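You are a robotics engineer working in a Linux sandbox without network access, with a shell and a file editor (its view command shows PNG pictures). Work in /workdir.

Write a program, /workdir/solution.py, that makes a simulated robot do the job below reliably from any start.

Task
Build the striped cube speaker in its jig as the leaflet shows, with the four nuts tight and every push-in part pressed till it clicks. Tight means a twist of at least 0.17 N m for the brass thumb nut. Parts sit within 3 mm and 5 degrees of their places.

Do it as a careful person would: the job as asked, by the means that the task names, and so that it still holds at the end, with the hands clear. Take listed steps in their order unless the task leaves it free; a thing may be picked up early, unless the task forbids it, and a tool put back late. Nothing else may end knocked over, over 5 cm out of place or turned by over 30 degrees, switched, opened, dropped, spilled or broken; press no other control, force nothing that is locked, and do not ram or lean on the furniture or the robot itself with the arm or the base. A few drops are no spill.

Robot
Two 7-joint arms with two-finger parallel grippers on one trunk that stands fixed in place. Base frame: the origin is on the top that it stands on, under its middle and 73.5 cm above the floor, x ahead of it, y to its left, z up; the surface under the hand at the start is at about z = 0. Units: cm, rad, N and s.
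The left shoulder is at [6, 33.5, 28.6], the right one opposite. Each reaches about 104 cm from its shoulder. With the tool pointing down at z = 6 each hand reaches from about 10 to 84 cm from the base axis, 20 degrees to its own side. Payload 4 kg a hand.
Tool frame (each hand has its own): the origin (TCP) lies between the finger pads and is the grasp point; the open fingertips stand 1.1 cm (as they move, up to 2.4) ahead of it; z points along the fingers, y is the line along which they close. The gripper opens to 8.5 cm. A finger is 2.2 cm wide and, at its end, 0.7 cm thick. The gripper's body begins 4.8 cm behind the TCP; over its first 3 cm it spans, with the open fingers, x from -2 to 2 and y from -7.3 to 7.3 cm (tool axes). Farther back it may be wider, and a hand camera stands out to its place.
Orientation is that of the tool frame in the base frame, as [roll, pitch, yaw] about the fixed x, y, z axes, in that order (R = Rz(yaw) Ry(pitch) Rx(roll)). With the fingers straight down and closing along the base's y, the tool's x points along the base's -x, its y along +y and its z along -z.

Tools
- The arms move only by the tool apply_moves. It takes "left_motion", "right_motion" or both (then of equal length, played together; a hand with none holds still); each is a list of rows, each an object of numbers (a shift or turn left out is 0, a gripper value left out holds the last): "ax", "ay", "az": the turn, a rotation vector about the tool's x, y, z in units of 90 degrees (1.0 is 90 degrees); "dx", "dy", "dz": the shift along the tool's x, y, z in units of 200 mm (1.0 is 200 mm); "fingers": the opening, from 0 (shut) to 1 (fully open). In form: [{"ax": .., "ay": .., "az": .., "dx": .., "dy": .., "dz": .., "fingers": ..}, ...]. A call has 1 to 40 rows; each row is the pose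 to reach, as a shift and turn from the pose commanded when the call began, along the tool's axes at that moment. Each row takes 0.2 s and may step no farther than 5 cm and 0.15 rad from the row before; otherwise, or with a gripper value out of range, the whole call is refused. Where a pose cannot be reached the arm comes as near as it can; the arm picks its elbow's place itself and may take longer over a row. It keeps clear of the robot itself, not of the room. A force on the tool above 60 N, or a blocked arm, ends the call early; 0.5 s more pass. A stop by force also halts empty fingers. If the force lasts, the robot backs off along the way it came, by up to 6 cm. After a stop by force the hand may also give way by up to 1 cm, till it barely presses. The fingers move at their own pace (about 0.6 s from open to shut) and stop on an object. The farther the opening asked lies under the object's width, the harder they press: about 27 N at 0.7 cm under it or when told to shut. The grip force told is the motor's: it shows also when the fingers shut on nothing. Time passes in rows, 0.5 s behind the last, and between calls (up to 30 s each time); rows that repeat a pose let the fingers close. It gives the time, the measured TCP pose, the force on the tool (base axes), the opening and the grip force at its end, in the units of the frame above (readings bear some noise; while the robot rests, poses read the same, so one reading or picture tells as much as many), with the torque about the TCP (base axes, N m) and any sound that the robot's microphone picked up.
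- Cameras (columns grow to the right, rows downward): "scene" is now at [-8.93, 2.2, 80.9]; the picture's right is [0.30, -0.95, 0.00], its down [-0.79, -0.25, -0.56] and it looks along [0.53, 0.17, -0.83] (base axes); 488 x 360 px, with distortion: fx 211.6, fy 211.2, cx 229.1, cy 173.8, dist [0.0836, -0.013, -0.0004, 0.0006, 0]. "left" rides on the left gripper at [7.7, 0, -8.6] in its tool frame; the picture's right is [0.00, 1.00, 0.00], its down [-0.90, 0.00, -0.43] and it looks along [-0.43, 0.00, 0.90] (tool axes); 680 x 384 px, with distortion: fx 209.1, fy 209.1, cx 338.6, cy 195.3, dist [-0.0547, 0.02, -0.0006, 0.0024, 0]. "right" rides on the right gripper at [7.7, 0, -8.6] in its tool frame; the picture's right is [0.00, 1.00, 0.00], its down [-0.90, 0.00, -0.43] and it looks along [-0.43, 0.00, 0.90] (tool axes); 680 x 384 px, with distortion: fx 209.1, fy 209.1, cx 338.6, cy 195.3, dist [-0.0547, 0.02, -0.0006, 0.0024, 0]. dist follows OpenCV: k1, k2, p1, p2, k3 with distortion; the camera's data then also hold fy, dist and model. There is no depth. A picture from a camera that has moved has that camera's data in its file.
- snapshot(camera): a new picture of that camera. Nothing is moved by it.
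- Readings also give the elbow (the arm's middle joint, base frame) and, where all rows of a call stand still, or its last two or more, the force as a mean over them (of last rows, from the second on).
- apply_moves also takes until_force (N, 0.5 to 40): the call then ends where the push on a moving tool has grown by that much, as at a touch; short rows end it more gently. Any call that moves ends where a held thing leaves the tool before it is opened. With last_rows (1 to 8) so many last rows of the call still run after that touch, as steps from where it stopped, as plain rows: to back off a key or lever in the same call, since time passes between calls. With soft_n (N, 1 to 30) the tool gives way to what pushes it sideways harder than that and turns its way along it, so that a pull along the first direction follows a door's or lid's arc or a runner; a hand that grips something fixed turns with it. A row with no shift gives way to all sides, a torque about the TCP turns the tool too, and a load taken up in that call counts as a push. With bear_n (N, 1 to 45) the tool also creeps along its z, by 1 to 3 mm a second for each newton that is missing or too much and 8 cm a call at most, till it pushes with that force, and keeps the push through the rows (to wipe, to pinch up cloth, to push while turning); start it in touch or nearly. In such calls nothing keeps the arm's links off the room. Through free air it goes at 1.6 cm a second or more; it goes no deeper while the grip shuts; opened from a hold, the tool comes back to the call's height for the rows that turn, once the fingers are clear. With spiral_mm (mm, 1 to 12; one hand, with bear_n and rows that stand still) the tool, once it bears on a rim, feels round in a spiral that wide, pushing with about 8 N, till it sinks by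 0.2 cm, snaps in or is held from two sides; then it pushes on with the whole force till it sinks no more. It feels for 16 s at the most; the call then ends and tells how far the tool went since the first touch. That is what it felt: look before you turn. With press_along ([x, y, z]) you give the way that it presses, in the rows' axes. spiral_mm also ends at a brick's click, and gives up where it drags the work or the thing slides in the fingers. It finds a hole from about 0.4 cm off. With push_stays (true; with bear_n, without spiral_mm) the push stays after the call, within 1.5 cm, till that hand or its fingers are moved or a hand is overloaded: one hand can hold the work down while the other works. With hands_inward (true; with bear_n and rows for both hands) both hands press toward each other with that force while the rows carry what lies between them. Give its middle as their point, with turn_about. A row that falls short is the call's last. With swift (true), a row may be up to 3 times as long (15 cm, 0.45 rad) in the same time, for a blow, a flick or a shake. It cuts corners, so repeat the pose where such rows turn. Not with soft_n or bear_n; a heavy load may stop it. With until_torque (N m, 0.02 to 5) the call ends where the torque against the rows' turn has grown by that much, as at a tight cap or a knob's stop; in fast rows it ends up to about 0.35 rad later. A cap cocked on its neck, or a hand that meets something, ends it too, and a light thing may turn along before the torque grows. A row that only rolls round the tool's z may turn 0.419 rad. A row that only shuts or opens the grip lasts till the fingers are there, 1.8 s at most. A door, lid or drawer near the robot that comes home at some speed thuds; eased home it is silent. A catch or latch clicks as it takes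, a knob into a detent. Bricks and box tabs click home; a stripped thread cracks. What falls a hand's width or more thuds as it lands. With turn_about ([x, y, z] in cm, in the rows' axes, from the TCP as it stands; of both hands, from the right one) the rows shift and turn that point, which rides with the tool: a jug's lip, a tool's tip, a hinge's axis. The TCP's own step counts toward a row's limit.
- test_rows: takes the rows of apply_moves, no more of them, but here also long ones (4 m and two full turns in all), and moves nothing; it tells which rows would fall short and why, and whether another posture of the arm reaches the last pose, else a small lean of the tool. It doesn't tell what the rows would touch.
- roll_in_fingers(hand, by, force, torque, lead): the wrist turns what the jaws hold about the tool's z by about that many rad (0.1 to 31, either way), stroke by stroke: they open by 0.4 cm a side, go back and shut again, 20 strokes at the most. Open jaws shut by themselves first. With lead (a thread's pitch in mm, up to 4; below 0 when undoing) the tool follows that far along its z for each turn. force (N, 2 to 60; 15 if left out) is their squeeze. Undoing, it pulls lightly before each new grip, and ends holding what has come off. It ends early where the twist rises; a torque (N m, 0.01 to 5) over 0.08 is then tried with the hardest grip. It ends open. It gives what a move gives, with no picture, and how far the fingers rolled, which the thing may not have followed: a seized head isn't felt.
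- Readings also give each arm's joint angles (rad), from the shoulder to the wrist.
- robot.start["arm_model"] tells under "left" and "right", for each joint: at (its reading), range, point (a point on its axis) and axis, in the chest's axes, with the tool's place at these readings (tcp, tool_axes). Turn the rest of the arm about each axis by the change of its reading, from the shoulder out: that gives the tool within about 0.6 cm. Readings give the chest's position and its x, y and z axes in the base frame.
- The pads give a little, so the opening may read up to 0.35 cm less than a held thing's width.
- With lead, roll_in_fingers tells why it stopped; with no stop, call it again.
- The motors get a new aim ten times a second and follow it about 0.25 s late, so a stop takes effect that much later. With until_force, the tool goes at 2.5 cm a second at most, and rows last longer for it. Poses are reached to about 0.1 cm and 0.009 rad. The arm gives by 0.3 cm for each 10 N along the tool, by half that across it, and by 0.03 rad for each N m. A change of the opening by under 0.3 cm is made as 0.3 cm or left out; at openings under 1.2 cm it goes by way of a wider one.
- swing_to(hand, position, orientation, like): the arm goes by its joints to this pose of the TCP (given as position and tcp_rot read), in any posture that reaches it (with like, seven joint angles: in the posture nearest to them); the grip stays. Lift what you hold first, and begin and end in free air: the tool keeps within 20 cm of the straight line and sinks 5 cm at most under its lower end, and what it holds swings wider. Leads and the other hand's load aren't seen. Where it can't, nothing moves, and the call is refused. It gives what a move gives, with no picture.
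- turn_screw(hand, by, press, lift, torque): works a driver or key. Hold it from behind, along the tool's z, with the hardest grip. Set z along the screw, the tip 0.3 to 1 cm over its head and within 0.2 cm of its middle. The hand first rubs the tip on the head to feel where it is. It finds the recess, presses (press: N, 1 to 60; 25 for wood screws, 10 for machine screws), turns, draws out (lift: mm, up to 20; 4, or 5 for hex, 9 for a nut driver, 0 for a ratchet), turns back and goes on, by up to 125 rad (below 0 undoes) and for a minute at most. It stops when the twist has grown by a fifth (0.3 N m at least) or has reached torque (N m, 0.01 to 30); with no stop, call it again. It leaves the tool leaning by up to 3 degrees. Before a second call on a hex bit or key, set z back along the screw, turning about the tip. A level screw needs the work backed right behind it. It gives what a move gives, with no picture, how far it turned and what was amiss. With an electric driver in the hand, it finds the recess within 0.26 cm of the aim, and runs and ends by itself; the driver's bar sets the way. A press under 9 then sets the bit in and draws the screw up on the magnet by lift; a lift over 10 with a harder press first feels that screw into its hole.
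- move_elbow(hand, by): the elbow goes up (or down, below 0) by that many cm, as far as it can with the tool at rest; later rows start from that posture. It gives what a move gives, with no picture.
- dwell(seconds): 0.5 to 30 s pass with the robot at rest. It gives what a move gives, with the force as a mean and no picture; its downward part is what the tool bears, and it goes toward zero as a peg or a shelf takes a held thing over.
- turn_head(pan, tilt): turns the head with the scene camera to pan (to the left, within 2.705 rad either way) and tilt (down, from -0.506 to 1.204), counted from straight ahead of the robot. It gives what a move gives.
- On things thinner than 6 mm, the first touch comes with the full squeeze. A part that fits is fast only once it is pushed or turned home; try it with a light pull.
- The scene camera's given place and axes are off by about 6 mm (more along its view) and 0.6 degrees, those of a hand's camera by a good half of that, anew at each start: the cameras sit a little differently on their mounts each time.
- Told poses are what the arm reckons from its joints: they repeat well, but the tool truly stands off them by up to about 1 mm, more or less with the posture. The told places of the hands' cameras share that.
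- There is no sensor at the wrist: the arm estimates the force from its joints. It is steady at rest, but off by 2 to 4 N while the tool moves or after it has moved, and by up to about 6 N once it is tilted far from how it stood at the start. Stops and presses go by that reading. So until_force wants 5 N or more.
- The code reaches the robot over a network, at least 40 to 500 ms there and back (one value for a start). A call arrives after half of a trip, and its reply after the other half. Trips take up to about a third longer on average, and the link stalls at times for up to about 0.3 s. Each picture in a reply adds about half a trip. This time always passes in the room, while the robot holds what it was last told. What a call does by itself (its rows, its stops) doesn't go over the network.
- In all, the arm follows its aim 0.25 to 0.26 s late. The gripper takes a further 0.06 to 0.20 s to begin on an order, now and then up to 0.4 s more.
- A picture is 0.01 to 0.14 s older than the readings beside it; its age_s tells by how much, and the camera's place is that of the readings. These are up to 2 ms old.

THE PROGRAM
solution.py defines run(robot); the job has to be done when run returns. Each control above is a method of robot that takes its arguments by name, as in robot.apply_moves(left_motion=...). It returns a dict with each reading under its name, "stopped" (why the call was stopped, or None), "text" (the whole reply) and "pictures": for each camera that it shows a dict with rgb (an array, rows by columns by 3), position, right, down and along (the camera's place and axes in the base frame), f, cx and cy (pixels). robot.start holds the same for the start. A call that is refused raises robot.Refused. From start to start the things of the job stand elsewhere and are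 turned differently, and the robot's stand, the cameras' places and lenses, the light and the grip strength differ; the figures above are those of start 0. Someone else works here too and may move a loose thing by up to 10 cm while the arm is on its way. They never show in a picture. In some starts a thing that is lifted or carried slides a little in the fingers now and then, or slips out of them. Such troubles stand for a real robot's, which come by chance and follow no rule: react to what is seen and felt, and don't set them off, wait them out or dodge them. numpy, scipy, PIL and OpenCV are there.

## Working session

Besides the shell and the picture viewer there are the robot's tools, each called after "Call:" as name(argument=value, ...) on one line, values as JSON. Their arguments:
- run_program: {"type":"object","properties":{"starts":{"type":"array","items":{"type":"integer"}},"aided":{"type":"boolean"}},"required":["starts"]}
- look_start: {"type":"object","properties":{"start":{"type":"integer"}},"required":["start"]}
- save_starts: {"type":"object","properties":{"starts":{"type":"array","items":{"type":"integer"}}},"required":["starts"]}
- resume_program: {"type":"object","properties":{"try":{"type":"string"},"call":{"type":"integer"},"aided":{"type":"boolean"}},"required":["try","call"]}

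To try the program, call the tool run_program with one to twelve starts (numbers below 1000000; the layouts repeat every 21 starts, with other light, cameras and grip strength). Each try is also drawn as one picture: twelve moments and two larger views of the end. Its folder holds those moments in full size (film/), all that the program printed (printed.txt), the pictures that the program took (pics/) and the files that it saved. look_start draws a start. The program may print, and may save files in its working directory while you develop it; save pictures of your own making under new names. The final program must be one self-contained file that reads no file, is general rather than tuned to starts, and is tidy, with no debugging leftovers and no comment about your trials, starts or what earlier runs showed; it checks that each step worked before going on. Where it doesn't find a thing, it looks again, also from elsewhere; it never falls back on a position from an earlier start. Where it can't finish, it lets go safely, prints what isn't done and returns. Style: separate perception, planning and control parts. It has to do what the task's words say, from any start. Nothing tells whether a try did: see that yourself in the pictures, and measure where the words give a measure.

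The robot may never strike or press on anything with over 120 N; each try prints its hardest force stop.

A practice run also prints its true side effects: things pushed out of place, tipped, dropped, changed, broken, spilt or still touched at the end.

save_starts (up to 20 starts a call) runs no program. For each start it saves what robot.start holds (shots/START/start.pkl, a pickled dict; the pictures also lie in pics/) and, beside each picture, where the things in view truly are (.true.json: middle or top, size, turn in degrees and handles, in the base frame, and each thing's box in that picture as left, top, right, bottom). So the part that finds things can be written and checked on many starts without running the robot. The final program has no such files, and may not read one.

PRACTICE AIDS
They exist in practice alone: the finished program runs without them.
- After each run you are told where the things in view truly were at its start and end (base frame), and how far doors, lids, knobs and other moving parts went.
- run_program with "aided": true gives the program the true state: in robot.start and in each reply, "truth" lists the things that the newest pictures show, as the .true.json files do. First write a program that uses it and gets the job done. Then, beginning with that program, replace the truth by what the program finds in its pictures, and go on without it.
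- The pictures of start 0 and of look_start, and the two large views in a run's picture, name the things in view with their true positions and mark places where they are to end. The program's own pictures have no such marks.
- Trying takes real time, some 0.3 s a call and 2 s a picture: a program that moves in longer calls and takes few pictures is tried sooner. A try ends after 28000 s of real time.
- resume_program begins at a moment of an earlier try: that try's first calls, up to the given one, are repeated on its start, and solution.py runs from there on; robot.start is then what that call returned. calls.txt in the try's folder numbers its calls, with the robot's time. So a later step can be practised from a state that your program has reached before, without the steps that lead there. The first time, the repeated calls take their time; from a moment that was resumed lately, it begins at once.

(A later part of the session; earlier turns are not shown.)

```bash
cd /workdir && cat src/00_head.py src/10_geometry.py src/15_hand.py src/20_parts.py src/25_steps.py
```

```text
"""Builds the striped cube speaker in its jig with the left arm and its hand camera."""

from dataclasses import dataclass
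from functools import cached_property, lru_cache
from itertools import islice

import cv2
import numpy as np
from scipy.ndimage import uniform_filter
from scipy.spatial import ConvexHull, KDTree
from scipy.spatial.transform import Rotation
# ======================================================================================
# Geometry helpers.  A pose is a 4 x 4 matrix; lengths are in cm, angles in rad.
# ======================================================================================

PI = np.pi
UP = np.array([0.0, 0.0, 1.0])
FINGERS_DOWN = np.diag([-1.0, 1.0, -1.0, 1.0])


def pose_of(position=(0, 0, 0), turn=(0, 0, 0)):
    """The pose with this position and this rotation vector."""
    pose = np.eye(4)
    pose[:3, :3] = cv2.Rodrigues(np.array(turn, float))[0]
    pose[:3, 3] = position
    return pose


def flat_pose(x, y, z=0.0, yaw=0.0):
    return pose_of((x, y, z), (0, 0, yaw))


def shifted(pose, shift):
    """The pose moved along the base frame's axes."""
    return pose_of(shift) @ pose


def inverse(pose):
    return np.linalg.inv(pose)


def apply(pose, points):
    return np.asarray(points, float) @ pose[:3, :3].T + pose[:3, 3]


def turn_of(pose):
    return Rotation.from_matrix(pose[:3, :3]).as_rotvec()


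def mean_pose(poses):
    poses = np.array(poses)
    return pose_of(poses[:, :3, 3].mean(0), Rotation.from_matrix(poses[:, :3, :3]).mean().as_rotvec())


def yaw_of(pose):
    return np.arctan2(pose[1, 0], pose[0, 0])


def tilt_of(pose):
    return np.arccos(np.clip(pose[2, 2], -1, 1))


def wrap(angle, period=2 * PI):
    return (angle + period / 2) % period - period / 2


def norm(vector, axis=None):
    return np.linalg.norm(vector, axis=axis)


def gap_between(a, b):
    """Level distance of two poses."""
    return norm(a[:2, 3] - b[:2, 3])


def tool_pose(position, yaw, lean=(0, 0)):
    """Fingers down, turned by yaw, then leaned so that they point towards (x, y) = lean."""
    return pose_of(position, (lean[1], -lean[0], 0)) @ flat_pose(0, 0, 0, yaw) @ FINGERS_DOWN


def yaw_and_lean(tool):
    """The inverse of tool_pose."""
    along = tool[:3, 2]
    level = norm(along[:2])
    lean = along[:2] * np.arctan2(level, -along[2]) / max(level, 1e-9)
    return yaw_of(pose_of(turn=(-lean[1], lean[0], 0)) @ tool @ FINGERS_DOWN), lean


def corners(xs, ys, zs):
    return np.stack(np.meshgrid(xs, ys, zs, indexing="ij"), -1).reshape(-1, 3).astype(float)
# ======================================================================================
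# The shape of the hand, in the tool frame.
# ======================================================================================

FULL_OPENING = 8.5
FINGER_HALF_WIDTH = 1.1
CAMERA_IN_TOOL = pose_of((7.69, 0, -8.69), (0, -0.4454, 0)) @ flat_pose(0, 0, 0, PI / 2)


def tip_reach(opening):
    """How far the fingertips stand ahead of the TCP: they swing on an arc."""
    return np.sqrt(5.715 ** 2 - (opening / 2 - 0.5) ** 2) - 3.21


def finger_hulls(opening):
    """Convex hulls round the fingertips, the fingers, their links and the palm."""
    half, tip = opening / 2, tip_reach(opening)
    across = (-FINGER_HALF_WIDTH, FINGER_HALF_WIDTH)
    fingertip = corners(across, (half, half + 0.7), (tip - 0.6, tip))
    finger = corners(across, (half, half + 1.25), (tip - 3.9, tip - 0.6))
    links = np.vstack([corners((-1.95, 1.95), (half - 0.1, half + 3.1), [tip - 4.0]),
                       corners((-1.95, 1.95), (0.5, 7.4), [-6.5])])
    palm = corners((-2, 2), (0, 3.75), (-4.7, -6.5))
    return [hull * (1, side, 1) for hull in (fingertip, finger, links, palm) for side in (1, -1)]


def hand_hulls(opening):
    """The fingers' hulls and those of the body, its plug, the camera and the wrist."""
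    angles = np.arange(8) * PI / 4 + PI / 8
    body = np.array([(4.1 * np.cos(a), 4.1 * np.sin(a), z) for a in angles for z in (-7.8, -14)])
    plug = corners((-5.4, -3), (-1.5, 1.5), (-7.8, -14))
    camera = apply(CAMERA_IN_TOOL, corners((-2.3, 2.3), (-2.3, 2.3), (0.2, -3)))
    wrist = np.vstack([corners((-4.7, 4.7), (-4.7, 4.7), (-14, -35)), corners([10], (-4.5, 4.5), (-16, -22))])
    return finger_hulls(opening) + [body, plug, camera, wrist]
# ======================================================================================
# The parts of the kit.  A part's frame lies in the middle of its underside, z up.
# ======================================================================================

HALF_PLATE = 6.0
ROD_SPOTS = [(-4.6, 4.6), (4.6, 4.6), (-4.6, -4.6), (4.6, -4.6)]
ROD_TOP = 12.9
PIN_SPOTS = [(-4.6, 0), (4.6, 0), (0, 4.6)]


def circle(radius, z, at=(0, 0), underside=False):
    """Edge points as rows of position, direction and the normal of the face that shows them."""
    count = int(12 + 16 * radius ** 0.7)
    angles = np.arange(count) * 2 * PI / count
    out = np.stack([np.cos(angles), np.sin(angles), 0 * angles], 1)
    return np.hstack([(*at, z) + radius * out, np.cross(UP, out), out if underside else UP + 0 * out])


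def rectangle(half_x, half_y, z, at=(0, 0), rounding=0.15, underside=False):
    rows = []
    for out, depth, length in (((1, 0, 0), half_x, half_y), ((-1, 0, 0), half_x, half_y),
                               ((0, 1, 0), half_y, half_x), ((0, -1, 0), half_y, half_x)):
        along = np.cross(UP, out)
        for step in np.linspace(rounding - length, length - rounding, int(3 + 3.5 * length)):
            point = np.array([*at, z]) + depth * np.array(out) + step * along
            rows.append([*point, *along, *(out if underside else UP)])
    return np.array(rows)


def cylinder(radius, top, bottom=0.0):
    return np.vstack([circle(radius, top), circle(radius, bottom, underside=True)])


def facing_down(edges, z):
    return edges * (1, 1, 0, 1, 1, 1, 1, 1, -1) + z * np.eye(9)[2]


def rims_below(*rims):
    """Circles on the underside, each given by its radius and height."""
    return [facing_down(circle(radius, 0), z) for radius, z in rims]


def side_edges(half_x, half_y, height):
    """The edges round the four sides of a box."""
    sides = []
    for turn, (depth, width) in zip(np.arange(4) * PI / 2, [(half_x, half_y), (half_y, half_x)] * 2):
        frame = flat_pose(0, 0, height / 2, turn) @ pose_of(turn=(0, PI / 2, 0))
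        points, along, out = np.split(rectangle(height / 2 - 0.07, width - 0.07, depth - 0.07, rounding=0.3), 3, 1)
        sides.append(np.hstack([apply(frame, points), along @ frame[:3, :3].T, out @ frame[:3, :3].T]))
    return sides


def drum(radius, bottom, top):
    return cylinder(radius, top, bottom)[:, :3]


def block(half_x, half_y, bottom, top):
    return corners((-half_x, half_x), (-half_y, half_y), (bottom, top))


def contour(solids, eye):
    """Edge points along which the convex bodies together stand out against their background."""
    axes = np.linalg.svd(solids[0].mean(0, keepdims=True) - eye)[2]

    def seen_flat(points):
        local = (points - eye) @ axes.T
        return (local[:, 1:] / local[:, :1]).astype(np.float32)

    loops = [solid[cv2.convexHull(seen_flat(solid), returnPoints=False)[:, 0]] for solid in solids]
    rows = []
    for loop in loops:
        sides = np.roll(loop, -1, 0) - loop
        ends = np.cumsum(norm(sides, 1))
        marks = np.arange(0.1, ends[-1], 0.25)
        index = np.searchsorted(ends, marks)
        along = sides[index] / norm(sides[index], 1)[:, None]
        points = (loop + sides)[index] - (ends[index] - marks)[:, None] * along
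        free = np.ones(len(points), bool)
        for other in (seen_flat(other) for other in loops if other is not loop):
            free &= [cv2.pointPolygonTest(other, point.tolist(), False) < 0 for point in seen_flat(points)]
        rows.append(np.hstack([points, along, (eye - points) / norm(eye - points, 1)[:, None]])[free])
    return np.vstack(rows)


def band(inner, outer):
    return lambda x, y: (np.hypot(x, y) >= inner) & (np.hypot(x, y) <= outer)


def patch(half_x, half_y, hole=0.0):
    return lambda x, y: (abs(x) <= half_x) & (abs(y) <= half_y) & (np.hypot(x, y) >= hole)


def border(half_x, half_y, width=0.5):
    return lambda x, y: patch(half_x + width, half_y + width)(x, y) & ~patch(half_x, half_y)(x, y)


@dataclass(eq=False)
class Kind:
    """half: half its length and width.  period: the turn that leaves it the same, 0 if round.
    looks: (region, tone, present) of its top face.  It is gripped across `width`, with the
    fingertips `tip_height` above its underside.  A plate has a `hole` and is held by its wall.
    `tender` is the width of a middle that is not to be pressed on.  At least the share `clarity`
    of its edges must show for it to be recognised.  solids: the corners of the convex bodies that
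    it is made of, the widest first.  A `reversible` part is the same either way up; others have `marks`,
    further edges that tell their faces apart.  tones: its colours from all sides."""
    name: str
    height: float
    half: tuple
    period: float
    edges: np.ndarray
    looks: list
    width: float = 0.0
    tip_height: float = 0.0
    hole: float = 0.0
    bumps: tuple = ()
    tender: float = 0.0
    clarity: float = 0.48
    solids: tuple = ()
    reversible: bool = False
    marks: tuple = ()
    tones: tuple = ()

    def __post_init__(self):
        self.solids = self.solids or [block(*self.half, 0, self.height) if self.period else drum(self.radius, 0, self.height)]
        self.tones = self.tones or [self.looks[0][1]]
        self.middle = self.height / 2 * UP

    @property
    def radius(self):
        return float(np.hypot(*self.half)) if self.period else self.half[0]

    @cached_property
    def outline(self):
        """Points round its underside."""
        return (rectangle(*self.half, 0, rounding=0) if self.period else circle(self.radius, 0))[:, :3]

    @cached_property
    def top(self):
        """Points all over its top, dense enough that no finger fits between them."""
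        grid = corners(*[np.arange(-self.radius, self.radius, 0.6)] * 2, [0])
        grid = grid[(outline_distance(self, grid) < 0) & (norm(grid, 1) >= self.hole)]
        rims = [self.outline] + [circle(self.hole, 0)[:, :3]] * bool(self.hole)
        return np.vstack([np.vstack([grid, *rims]) + self.height * UP, *(bump[:, :3] for bump in self.bumps)])

    @cached_property
    def face_edges(self):
        """The edges that show on its top and on its underside."""
        above = self.edges[self.edges[:, 8] == 1]
        return np.vstack([above, *self.marks] + [facing_down(above, 0)] * self.reversible)

    @cached_property
    def bulk(self):
        """Points all through it."""
        grid = corners(*[np.linspace(0.15 - half, half - 0.15, int(2 + 3.4 * half)) for half in (*self.half, self.height / 2)])
        grid = np.c_[grid + self.middle, np.ones(len(grid))]
        inside = [(grid @ ConvexHull(solid).equations.T).max(1) < -0.05 for solid in self.solids]
        return grid[np.any(inside, 0) & (norm(grid[:, :2], 1) >= self.hole + 0.1 * bool(self.hole)), :3]

    @cached_property
    def halo(self):
        """Points all round it, a little way off."""
        grid = corners(*[np.arange(-half - 1.2, half + 1.3, 0.3) for half in (*self.half, self.height / 2)]) + self.middle
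        return grid[abs(KDTree(self.bulk).query(grid)[0] - 1.0) < 0.2]


def outline_distance(kind, local):
    """Level distance from points in a part's frame to its outline, negative inside."""
    if not kind.period:
        return norm(local[..., :2], -1) - kind.radius
    beyond = abs(local[..., :2]) - kind.half
    return norm(np.maximum(beyond, 0), -1) + np.minimum(beyond.max(-1), 0)


def equal_turns(kind):
    """Turns of a part that make no difference to the speaker."""
    return np.arange(-12, 12) * PI / 12 if not kind.period else np.arange(-2, 2) * PI / 2 if kind.period < PI else [0.0]


def plate_edges(height):
    return np.vstack([rectangle(HALF_PLATE, HALF_PLATE, height, rounding=0.7),
                      rectangle(HALF_PLATE, HALF_PLATE, 0, rounding=0.7, underside=True)[::2]])


def plate(name, wood, height, hole, tip_height, period=PI / 2, marks=(), bumps=()):
    edges = [plate_edges(height), circle(hole, height), *marks, *bumps]
    edges += [circle(0.34, height, spot)[::2] for spot in ROD_SPOTS]
    looks = [(patch(5.8, 5.8, hole + 0.2), wood, True), (band(hole + 0.2, hole + 1.2), wood, True),
             (band(0, hole - 0.6), "table", True), (border(6.2, 6.2), wood, False)]
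    return Kind(name, height, (HALF_PLATE, HALF_PLATE), period, np.vstack(edges), looks,
                HALF_PLATE - hole, tip_height, hole, bumps, reversible=not bumps)


def disc(name, radius, height, edges, looks, tip_height, **others):
    looks = looks + [(band(radius + 0.2, radius + 0.6), "table", True)]
    return Kind(name, height, (radius, radius), 0.0, np.vstack(edges), looks, 2 * radius, tip_height, **others)


JIG_BLOCKS = [rectangle(2.1, 2.1, 0.9, at, rounding=0) for at in corners((-5.5, 5.5), (-5.5, 5.5), [0])[:, :2]]
BASE = Kind("base", 1.6, (HALF_PLATE, HALF_PLATE), 2 * PI,
            np.vstack([rectangle(HALF_PLATE, HALF_PLATE, 1.6, rounding=0.7), rectangle(0.93, 2.53, 1.6, (2.6, 0)),
                       rectangle(1.03, 2.23, 1.6, (-2.6, 0)), circle(1.03, 1.6, (0, -2.6)),
                       circle(0.4, 3.15, (0, 2.3))]),
            [(patch(5.8, 5.8), "walnut", True), (border(6.2, 6.2), "walnut", False),
             (lambda x, y: border(6.2, 6.2, 1.2)(x, y) & (np.minimum(abs(x), abs(y)) > 4), "birch", True)],
            bumps=[circle(0.3, ROD_TOP, spot) for spot in ROD_SPOTS] + JIG_BLOCKS)
BIRCH_RING = plate("birch ring", "birch", 1.9, 4.68, 0.6)
WALNUT_RING = plate("walnut ring", "walnut", 1.9, 4.68, 0.6)
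BOARD = plate("driver board", "birch", 1.6, 2.36, 0.4)
FRONT = plate("front plate", "walnut", 1.2, 2.44, 0.3, 2 * PI,
              [circle(0.97, 1.2, (0, -4.5))], [circle(0.3, 2.0, spot) for spot in PIN_SPOTS])
BATTERY = Kind("battery", 2.2, (0.9, 2.5), PI,
               np.vstack([rectangle(0.82, 2.42, 2.13, rounding=0.3), rectangle(0.85, 2.45, 0.1, rounding=0.3, underside=True)]),
               [(patch(0.8, 2.4), "blue", True), (border(1.1, 2.7), "blue", False)], 1.8, 1.0,
               solids=[block(0.87, 2.47, 0.03, 2.17)],
               marks=[rectangle(0.17, 1.5, 2.2), facing_down(rectangle(0.82, 2.42, 0, rounding=0.3), 0.07), *side_edges(0.9, 2.5, 2.2)])
AMPLIFIER = Kind("amplifier", 2.2, (1.0, 2.2), PI,
                 np.vstack([rectangle(1.0, 1.5, 2.2), rectangle(1.0, 2.2, 0.65, underside=True),
                            rectangle(1.0, 2.2, 0, underside=True)]),
                 [(patch(0.9, 1.4), "grey", True), (patch(0.9, 1.4), "pale", True),
                  (border(1.2, 1.7), "pale", False), (border(1.3, 2.5), "table", True)], 2.0, 1.0,
                 solids=[block(1.0, 2.2, 0, 0.65), block(1.0, 1.5, 0.65, 2.2)], tones=("grey", "pale", "green"),
                 marks=[facing_down(rectangle(1.0, 2.2, 0), 0)])
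PORT = disc("port tube", 1.0, 4.8, [cylinder(1.0, 4.8), circle(0.78, 4.8)], [(band(0.5, 1.0), "orange", True)], 3.0,
            reversible=True)
FELT = disc("felt damper", 1.37, 4.0, [cylinder(1.37, 4.0), circle(0.47, 4.0)],
            [(band(0.6, 1.25), "pale", True), (band(0, 0.3), "pale", False)], 2.2, reversible=True, tones=("grey", "pale"))
DRIVER = disc("cone driver", 2.8, 3.6, [cylinder(2.8, 3.6, 2.8), circle(2.31, 3.52)],
              [(band(0, 2.1), "pale", True), (band(2.45, 2.75), "pale", False)], 2.9, tender=4.8,
              solids=[drum(2.8, 2.8, 3.6), drum(1.9, 0, 1.3), np.vstack([drum(1.3, 1.3, 2.8), drum(2.6, 2.7, 2.8)])],
              tones=("grey", "pale", "dark"), marks=rims_below((1.9, 0)))
GRILLE = disc("grille", 2.9, 1.2, [circle(2.8, 1.12), circle(2.44, 1.22), circle(2.92, 0.42, underside=True)],
              [(band(0, 2.6), "grey", True)], 0.5, tender=4.4,
              solids=[np.vstack([drum(2.9, 0.4, 1.0), drum(2.44, 1.0, 1.28)]), drum(2.4, 0, 0.4)], tones=("grey", "dark"),
              marks=rims_below((2.4, 0), (2.9, 0.42)))
NUT = disc("thumb nut", 1.2, 1.4, [cylinder(1.14, 1.38, 0.35), circle(0.3, 1.36)], [(band(0.5, 1.1), "brass", True)], 0.35,
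           solids=[drum(1.18, 0.35, 1.4), drum(0.68, 0, 0.35)], marks=[circle(0.68, 1.38), *rims_below((0.3, 0), (0.68, 0), (1.14, 0.37))])
KNOB = disc("knob", 1.0, 1.6, [circle(0.93, 1.6)],
            [(band(0, 0.85), "grey", True), (band(0, 0.85), "pale", True)], 0.5, clarity=0.78,
            tones=("grey", "pale"), marks=rims_below((0.3, 0), (1.0, 0)))
BUTTON = disc("button", 0.8, 1.3, [circle(0.74, 1.29), circle(0.8, 0.04, underside=True)], [(band(0, 0.65), "red", True)], 0.4,
              marks=rims_below((0.3, 0), (0.78, 0)))
TWEETER = disc("tweeter", 0.95, 1.4, [circle(0.76, 1.36), circle(0.93, 0.02, underside=True)],
               [(band(0, 0.6), "orange", True)], 0.6, tender=1.5, tones=("orange", "grey", "dark"))

KIT = {BASE: 1, BIRCH_RING: 2, WALNUT_RING: 2, BOARD: 1, FRONT: 1, DRIVER: 1, BATTERY: 1, PORT: 1, FELT: 1,
       GRILLE: 1, NUT: 4, BUTTON: 1, TWEETER: 1, KNOB: 2, AMPLIFIER: 1}
PLATES = [kind for kind in KIT if kind.half[0] == HALF_PLATE]


@dataclass(eq=False)
class Part:
    """A part that stands level on its underside, or is held nearly so."""
    kind: Kind
    pose: np.ndarray
    score: float = 0.0

    def at(self, pose):
        return type(self)(self.kind, pose)

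    def turned(self, turn):
        """The part turned about its middle, by a rotation vector in its own frame."""
        return self.at(self.pose @ pose_of(self.kind.middle, turn) @ pose_of(-self.kind.middle))

    @property
    def centre(self):
        return apply(self.pose, self.kind.middle)

    @property
    def hull(self):
        return apply(self.pose, np.vstack(self.kind.solids))

    @property
    def top(self):
        """The points that the hand has to keep clear of."""
        return apply(self.pose, self.kind.top)

    def edges(self, eye):
        """The edges that may show from this point of its frame."""
        return self.kind.edges


class Fallen(Part):
    """A part that may lie in any way."""

    @property
    def top(self):
        return apply(self.pose, np.vstack([self.kind.top, self.kind.outline, self.kind.bulk]))

    def edges(self, eye):
        return np.vstack([contour(self.kind.solids, eye), self.kind.face_edges])
@dataclass
class Step:
    """One part of the leaflet: its spot in the frame of its host, which is the last plate put on,
    the height over that seat at which it first meets something, and how it is made fast."""
    kind: Kind
    spot: tuple
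    entry: float
    fixing: str = "laid"


LEAFLET = [
    Step(AMPLIFIER, (-2.6, 0, 1.0), 0.6, "pushed"),
    Step(BATTERY, (2.6, 0, 1.0), 0.6, "pushed"),
    Step(FELT, (0, 2.3, 1.6), 1.6),
    Step(PORT, (0, -2.6, 1.0), 0.6, "pushed"),
    Step(BIRCH_RING, (0, 0, 1.6), ROD_TOP - 1.6),
    Step(WALNUT_RING, (0, 0, 1.9), ROD_TOP - 3.5),
    Step(BIRCH_RING, (0, 0, 1.9), ROD_TOP - 5.4),
    Step(WALNUT_RING, (0, 0, 1.9), ROD_TOP - 7.3),
    Step(BOARD, (0, 0, 1.9), ROD_TOP - 9.2),
    Step(DRIVER, (0, 0, -1.2), 2.8),
    Step(FRONT, (0, 0, 1.6), ROD_TOP - 10.8),
    *(Step(NUT, (*spot, 1.2), ROD_TOP - 12.0, "screwed") for spot in ROD_SPOTS),
    Step(BUTTON, (0, 4.6, 1.2), 0.8, "pushed"),
    Step(KNOB, (-4.6, 0, 1.2), 0.8, "pushed"),
    Step(KNOB, (4.6, 0, 1.2), 0.8, "pushed"),
    Step(TWEETER, (0, -4.5, 0.8), 0.4, "pushed"),
    Step(GRILLE, (0, 0, 0.9), 0.3, "pushed"),
]
```

```bash
cd /workdir && cat src/30_view.py src/32_detect.py src/34_fit.py
```

```text
# ======================================================================================
# Perception: pictures of the hand camera.
# ======================================================================================

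TABLE_X, TABLE_Y = (4.0, 116.0), (-2.0, 44.0)
UNSEEN = -1000.0


class Camera:
    """What all pictures share: where the camera is told to be on the hand, how it truly sits
    against that, and the table's colour."""

    def __init__(self):
        self.in_tool = CAMERA_IN_TOOL
        self.mount = np.eye(4)
        self.table_colour = None


class View:
    """One picture with its camera pose and a mask of the pixels that the hand hides."""

    def __init__(self, camera, picture, reading, opening):
        self.camera, self.reading = camera, reading
        self.rgb = np.asarray(picture["rgb"], np.float32)
        self.focal = np.array([picture["f"], picture["fy"]])
        self.middle = np.array([picture["cx"], picture["cy"]])
        self.distortion = picture["dist"]
        axes = np.array([picture["right"], picture["down"], picture["along"]]).T
        self.told = pose_of(picture["position"], Rotation.from_matrix(axes).as_rotvec())
        self.opening = opening
        self.hidden = self._hand_mask()
        self.tone = self._tones()

    @property
    def pose(self):
        return self.told @ self.camera.mount

    @property
    def tool(self):
        """The tool's pose, finer than the arm's own reading of it."""
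        return self.told @ inverse(self.camera.in_tool)

    @property
    def eye(self):
        return self.pose[:3, 3]

    def project(self, points, pose=None):
        """Pixel coordinates of points in the base frame; far outside where they can't be seen."""
        local = apply(inverse(self.pose if pose is None else pose), points)
        depth = np.maximum(local[..., 2], 1e-3)
        x, y = local[..., 0] / depth, local[..., 1] / depth
        k1, k2, p1, p2, k3 = self.distortion
        r2 = np.minimum(x * x + y * y, 6.0)
        scale = 1 + r2 * (k1 + r2 * (k2 + r2 * k3))
        u = x * scale + 2 * p1 * x * y + p2 * (r2 + 2 * x * x)
        v = y * scale + 2 * p2 * x * y + p1 * (r2 + 2 * y * y)
        pixels = np.stack([u, v], -1) * self.focal + self.middle
        pixels[r2 >= 6.0] = UNSEEN
        return pixels

    def shows(self, pixels):
        """Whether these pixels lie in the picture and clear of the hand."""
        rows, columns = self.hidden.shape
        u, v = np.round(pixels[..., 0]).astype(int), np.round(pixels[..., 1]).astype(int)
        return ~self.hidden[np.clip(v, 0, rows - 1), np.clip(u, 0, columns - 1)]

    @staticmethod
    def sample(image, pixels, how=cv2.INTER_LINEAR):
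        """The image's values at a two-dimensional array of pixel coordinates."""
        return cv2.remap(image, pixels.astype(np.float32), None, how)

    def silhouette(self, part):
        """A mask of the pixels that the part covers."""
        def outline(points):
            mask, pixels = np.zeros(self.hidden.shape, np.uint8), self.project(apply(part.pose, points))
            pixels = pixels[pixels[:, 0] != UNSEEN]
            if len(pixels) > 2:
                cv2.fillConvexPoly(mask, cv2.convexHull(np.round(pixels).astype(np.int32)), 1)
            return mask
        kind = part.kind
        mask = outline(np.vstack([kind.outline, kind.outline + kind.height * UP]))
        if kind.hole:
            mask &= ~(outline(circle(kind.hole, 0)[:, :3]) & outline(circle(kind.hole, kind.height)[:, :3]))
        return mask

    def _hand_mask(self):
        mask = np.zeros(self.rgb.shape[:2], np.uint8)
        to_camera = inverse(self.camera.in_tool @ self.camera.mount)
        for hull in finger_hulls(self.opening):
            local = apply(to_camera, hull)
            pixels = local[:, :2] / local[:, 2:] * self.focal + self.middle
            cv2.fillConvexPoly(mask, cv2.convexHull(np.round(pixels).astype(np.int32)), 1)
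        mask[-45:] = mask[:2] = mask[:, :2] = mask[:, -2:] = 1
        return cv2.dilate(mask, np.ones((5, 5), np.uint8)).astype(bool)

    def _tones(self):
        """Per pixel: lightness, redness and blueness as log ratios to the green table's."""
        logs = np.log(self.rgb + 10)
        grid = corners(np.arange(*TABLE_X, 0.7), np.arange(*TABLE_Y, 0.7), [0])
        pixels = self.project(grid)
        pixels = pixels[self.shows(pixels)].astype(int)
        seen = logs[pixels[:, 1], pixels[:, 0]]
        green = seen[(seen[:, 1] > seen[:, 0] + 0.08) & (seen[:, 1] > seen[:, 2] - 0.03)]
        if len(green) > 150 or self.camera.table_colour is None:
            self.camera.table_colour = np.median(green, axis=0)
        r, g, b = np.moveaxis(logs - self.camera.table_colour, -1, 0)
        return np.stack([(r + g + b) / 3, r - g, b - g], -1).astype(np.float32)
# ======================================================================================
# Perception: finding parts by the colours of their top faces, seen from above.
# ======================================================================================

CELL = 0.2
NEAREST_Y = 3.5  # beyond it lie the leaflets' feet
ANY = (-9, 9)
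TONES = {  # ranges of lightness, redness and blueness
    "table": ((-1.2, 0.7), (-0.3, 0.11), (-0.3, 0.14)),
    "birch": ((0.15, 9), (0.1, 0.62), (-0.6, 0.1)),
    "walnut": ((-1.4, 0.2), (0.31, 0.85), (-0.6, 0.12)),
    "brass": (ANY, (0.15, 0.68), (-9, -0.28)),
    "orange": (ANY, (0.62, 9), (-9, -0.1)),
    "red": (ANY, (0.9, 9), (-0.15, 9)),
    "blue": (ANY, (-9, 0.15), (0.24, 9)),
    "green": ((0.1, 9), (-9, -0.05), ANY),
    "dark": ((-9, -0.7), (-0.1, 0.4), (-0.1, 0.4)),
    "grey": (ANY, (0.11, 0.36), (-0.02, 0.35)),
    "pale": ((0.25, 9), (0.05, 0.38), (-0.04, 0.3)),
}


def likeness(tones, name):
    """From 0 to 1: how well each tone fits the named colour."""
    low, high = np.array(TONES[name], np.float32).T
    return np.clip(np.minimum(tones - low, high - tones) / (0.2, 0.08, 0.08) + 0.5, 0, 1).min(-1)


class TopView:
    """The views laid over one another on level planes, so that top faces come out sharp."""

    def __init__(self, views, xs=TABLE_X, ys=TABLE_Y):
        self.views = views
        self.x, self.y = np.meshgrid(np.arange(*xs, CELL), np.arange(*ys, CELL))
        self.layers, self.maps = {}, {}
        self.open = [np.uint8(~view.hidden) for view in views]
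        self.taken = []

    def set_aside(self, part):
        """Leaves out of account all that a known part covers."""
        self.taken.append(part)
        self.maps.clear()
        for view, mask in zip(self.views, self.open):
            mask &= ~view.silhouette(part)

    def layer(self, z):
        if z not in self.layers:
            points = np.stack([self.x, self.y, np.full_like(self.x, z)], -1)
            self.layers[z] = []
            for view in self.views:
                pixels, sight = view.project(points), view.eye - points
                distance = norm(sight, -1)
                weight = np.clip(sight[..., 2] / distance - 0.5, 0, 1) * (25 / distance) ** 2
                self.layers[z].append((view.sample(view.tone, pixels), pixels, weight.astype(np.float32)))
        return [(tones, weight * View.sample(mask, pixels, cv2.INTER_NEAREST))
                for (tones, pixels, weight), mask in zip(self.layers[z], self.open)]

    def share(self, z, tone):
        """The share of the views in which each cell has that colour; and whether it is seen."""
        if (z, tone) not in self.maps:
            layer = self.layer(z)
            total = sum(weight for _, weight in layer)
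            hits = sum(likeness(tones, tone) * weight for tones, weight in layer)
            self.maps[z, tone] = (hits / (total + 1e-9)).astype(np.float32), (total > 0.01).astype(np.float32)
        return self.maps[z, tone]

    def scores(self, kind):
        """For each cell the best score of the kind standing there, and its yaw."""
        span = np.arange(-np.ceil((kind.radius + 2.2) / CELL), np.ceil((kind.radius + 2.2) / CELL) + 1) * CELL
        x, y = np.meshgrid(span, span)
        yaws = np.arange(-0.5, 0.5, 1 / 16) * min(kind.period, PI / 2 if kind.half[0] == kind.half[1] else PI)
        best, best_yaw = np.zeros(self.x.shape), np.zeros(self.x.shape)
        for yaw in yaws if kind.period else [0.0]:
            score = np.ones(self.x.shape)
            for region, tone, present in kind.looks:
                kernel = region(x * np.cos(yaw) + y * np.sin(yaw), y * np.cos(yaw) - x * np.sin(yaw)).astype(np.float32)
                kernel /= kernel.sum()
                share, seen = self.share(kind.height, tone)
                hits, seen = (cv2.filter2D(layer, -1, kernel, borderType=cv2.BORDER_CONSTANT) for layer in (share, seen))
                mean = np.clip((hits if present else seen - hits) / np.maximum(seen, 0.6), 0, 1)
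                score *= mean
            best_yaw[score > best] = yaw
            best = np.maximum(best, score)
        return best, best_yaw

    def covered(self, part, margin):
        local = apply(inverse(part.pose), np.stack([self.x, self.y, 0 * self.x], -1))
        return outline_distance(part.kind, local) < margin

    def find(self, kind, count, least=0.15):
        """The best places for up to `count` parts of this kind, clear of the known parts."""
        score, yaw = self.scores(kind)
        score[self.y < NEAREST_Y] = 0
        found = []
        for part in self.taken:
            score[self.covered(part, 0.7 * min(kind.half))] = 0
        while len(found) < count and score.max() > least:
            cell = np.unravel_index(score.argmax(), score.shape)
            found.append(Part(kind, flat_pose(self.x[cell], self.y[cell], 0, yaw[cell]), score[cell]))
            score[self.covered(found[-1], 0.7 * min(kind.half))] = 0
        return found


def colour_share(part, views, tone=None):
    """How much of the part's top face has this colour, or its own, in the views; 0 if it isn't in them."""
    region, own_tone, _ = part.kind.looks[0]
    grid = corners(*[np.linspace(-1, 1, 21) * half for half in part.kind.half], [part.kind.height])
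    points = apply(part.pose, grid[region(grid[:, 0], grid[:, 1])])
    hits = []
    for view in views:
        pixels = view.project(points)
        hits += list(likeness(view.sample(view.tone, pixels[None])[0], tone or own_tone)[view.shows(pixels)])
    return np.sum(hits) / max(len(hits), 0.3 * len(points))
# ======================================================================================
# Perception: exact poses, by fitting the parts' edges to the pictures.
# ======================================================================================

# How far a pose may be off beforehand: shifts along and turns about x, y, z.
LYING = (1.0, 1.0, 0.003, 0.0003, 0.0003, 0.3)
FREE = (0.5, 0.5, 0.5, 0.1, 0.1, 0.1)
TUMBLED = (0.5, 0.5, 0.5, 0.3, 0.3, 0.3)
UPRIGHT = (0.3, 0.3, 0.3, 0.003, 0.003, 0.1)
SLIDING = (0.01, 0.01, 0.4, 0.003, 0.003, 0.01)
FIXED = (1e-5,) * 6
LOOSE_MOUNT = (0.5, 0.5, 0.5, 0.01, 0.01, 0.01)


def visible_edges(view, part):
    """The edge points that face the camera: in space, in the picture, and their normals there."""
    pose = part.pose
    edges = part.edges(apply(inverse(pose), view.eye))
    points = apply(pose, edges[:, :3])
    pixels = view.project(points)
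    sight = view.eye - points
    keep = view.shows(pixels) & (np.sum(edges[:, 6:] @ pose[:3, :3].T * sight, 1) > 0.12 * norm(sight, 1))
    points, pixels = points[keep], pixels[keep]
    along = view.project(points + 0.01 * edges[keep, 3:6] @ pose[:3, :3].T) - pixels
    return points, pixels, along[:, ::-1] * (1, -1) / (norm(along, 1)[:, None] + 1e-12)


def edge_offsets(view, pixels, normals, reach):
    """How far along each normal the picture has an edge, in pixels; NaN where it has none."""
    steps = np.arange(-reach - 1, reach + 1.01, 0.5)
    profile = view.sample(view.rgb, pixels[:, None] + steps[:, None] * normals[:, None], cv2.INTER_CUBIC)
    slope, steps = norm(profile[:, 2:] - profile[:, :-2], 2), steps[2:-2]
    before, here, after = slope[:, :-2], slope[:, 1:-1], slope[:, 2:]
    merit = ((here >= after) & (here > before) & (here > 5)) * np.sqrt(here) * np.exp(-0.5 * (steps / reach) ** 2)
    pick = np.arange(len(pixels)), merit.argmax(1)
    bend = np.minimum(before[pick] - 2 * here[pick] + after[pick], -1e-6)
    return np.where(merit[pick] > 0, steps[pick[1]] + 0.25 * (before[pick] - after[pick]) / bend, np.nan)


def edge_equations(view, part, reach):
    """Weighted linear equations in a small move of the part (6) and of the camera mount (6)."""
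    points, pixels, normals = visible_edges(view, part)
    if len(points) < 6:
        return np.zeros((0, 12)), np.zeros(0)
    offsets = np.nan_to_num(edge_offsets(view, pixels, normals, reach), nan=99.0)
    gradient = np.stack([np.sum((view.project(points + 0.01 * axis) - pixels) * normals, 1) / 0.01
                         for axis in np.eye(3)], 1)
    columns = []
    for frame, sign in ((pose_of(part.pose[:3, 3]), 1), (view.pose, -1)):
        columns += [sign * gradient @ frame[:3, :3], sign * np.cross(points - frame[:3, 3], gradient) @ frame[:3, :3]]
    weights = (offsets < 99) / np.sqrt(1 + (offsets / (0.3 * reach)) ** 2) / 0.7
    return np.hstack(columns) * weights[:, None], offsets * weights


def fit_poses(parts, views, slack=LYING, reaches=(3, 2, 1.5, 1.5), mount_slack=FIXED):
    """Moves the parts, and the camera mount as far as it has slack, onto the edges in the views."""
    camera = views[0].camera
    stiffness = 1 / np.array([*slack] * len(parts) + [*mount_slack]) ** 2
    moved = np.zeros(len(stiffness))
    for reach in np.repeat(reaches, 2):
        normal, pull = np.diag(stiffness), -stiffness * moved
        for index, part in enumerate(parts):
            unknowns = np.r_[6 * index:6 * index + 6, -6:0]
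            for view in views:
                rows, offsets = edge_equations(view, part, reach)
                normal[np.ix_(unknowns, unknowns)] += rows.T @ rows
                pull[unknowns] += rows.T @ offsets
        step = np.linalg.solve(normal, pull)
        moved += step
        for part, move in zip(parts, step.reshape(-1, 6)):
            part.pose = pose_of(part.pose[:3, 3] + move[:3], move[3:]) @ shifted(part.pose, -part.pose[:3, 3])
        camera.mount = camera.mount @ pose_of(step[-6:-3], step[-3:])


def refit(part, views, slack, reaches=(5, 3, 2, 1.5)):
    """A copy of the part, moved onto the edges in the views."""
    copy = part.at(part.pose)
    fit_poses([copy], views, slack, reaches)
    return copy


def agreement(part, views, within=0.7):
    """The share of the visible edge points that lie on an edge of the pictures."""
    hits = []
    for view in views:
        _, pixels, normals = visible_edges(view, part)
        if len(pixels):
            hits += list(abs(edge_offsets(view, pixels, normals, 1.5)) < within)
    return np.sum(hits) / max(len(hits), 0.25 * len(part.kind.edges))


def settle_on_edges(part, views, span=0.72, step=0.12):
    """Tries all level shifts within the span and takes the one with most edge under the outline."""
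    shifts = corners(*[np.arange(-span, span + step / 2, step)] * 2, [0])
    merit = np.zeros(len(shifts))
    for view in views:
        points, _, normals = visible_edges(view, part)
        if len(points):
            pixels = view.project(points + shifts[:, None])
            slope = norm(view.sample(view.rgb, pixels + 0.6 * normals) - view.sample(view.rgb, pixels - 0.6 * normals), 2)
            merit += np.sum(slope / (slope + 25), 1)
    part.pose = shifted(part.pose, shifts[merit.argmax()])


def refine_lying(part, views, quarters=True):
    """Fits a part that lies level, and returns how well the pictures then agree with it.
    With `quarters` it is also open which side of a square part is which."""
    views = [view for view in views if off_plumb(view, part.pose) < 1.0]
    if not views:
        return 0.0
    turns = {PI: (0, -0.12, 0.12), 2 * PI: np.arange(4 if quarters else 1) * PI / 2}.get(part.kind.period, [0])
    options = [Part(part.kind, part.pose @ flat_pose(0, 0, 0, turn)) for turn in turns]
    for option in options:
        settle_on_edges(option, views)
        fit_poses([option], views)
        option.score = agreement(option, views)
    best = max(options, key=lambda option: option.score)
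    part.pose = best.pose
    return best.score


def off_plumb(view, pose):
    sight = view.eye - pose[:3, 3]
    return np.arctan2(norm(sight[:2]), sight[2])


def recognise(top_view, kind, count):
    """Up to `count` parts of this kind for which both the colours and the edges fit."""
    found = top_view.find(kind, count + 6)
    found = [part for rank, part in enumerate(found) if rank < count or part.score > 0.4 * found[count - 1].score]
    for part in found:
        edges = refine_lying(part, top_view.views)
        part.score *= edges * (edges > kind.clarity)
    return sorted((part for part in found if part.score > 0.1), key=lambda part: -part.score)[:count]
```

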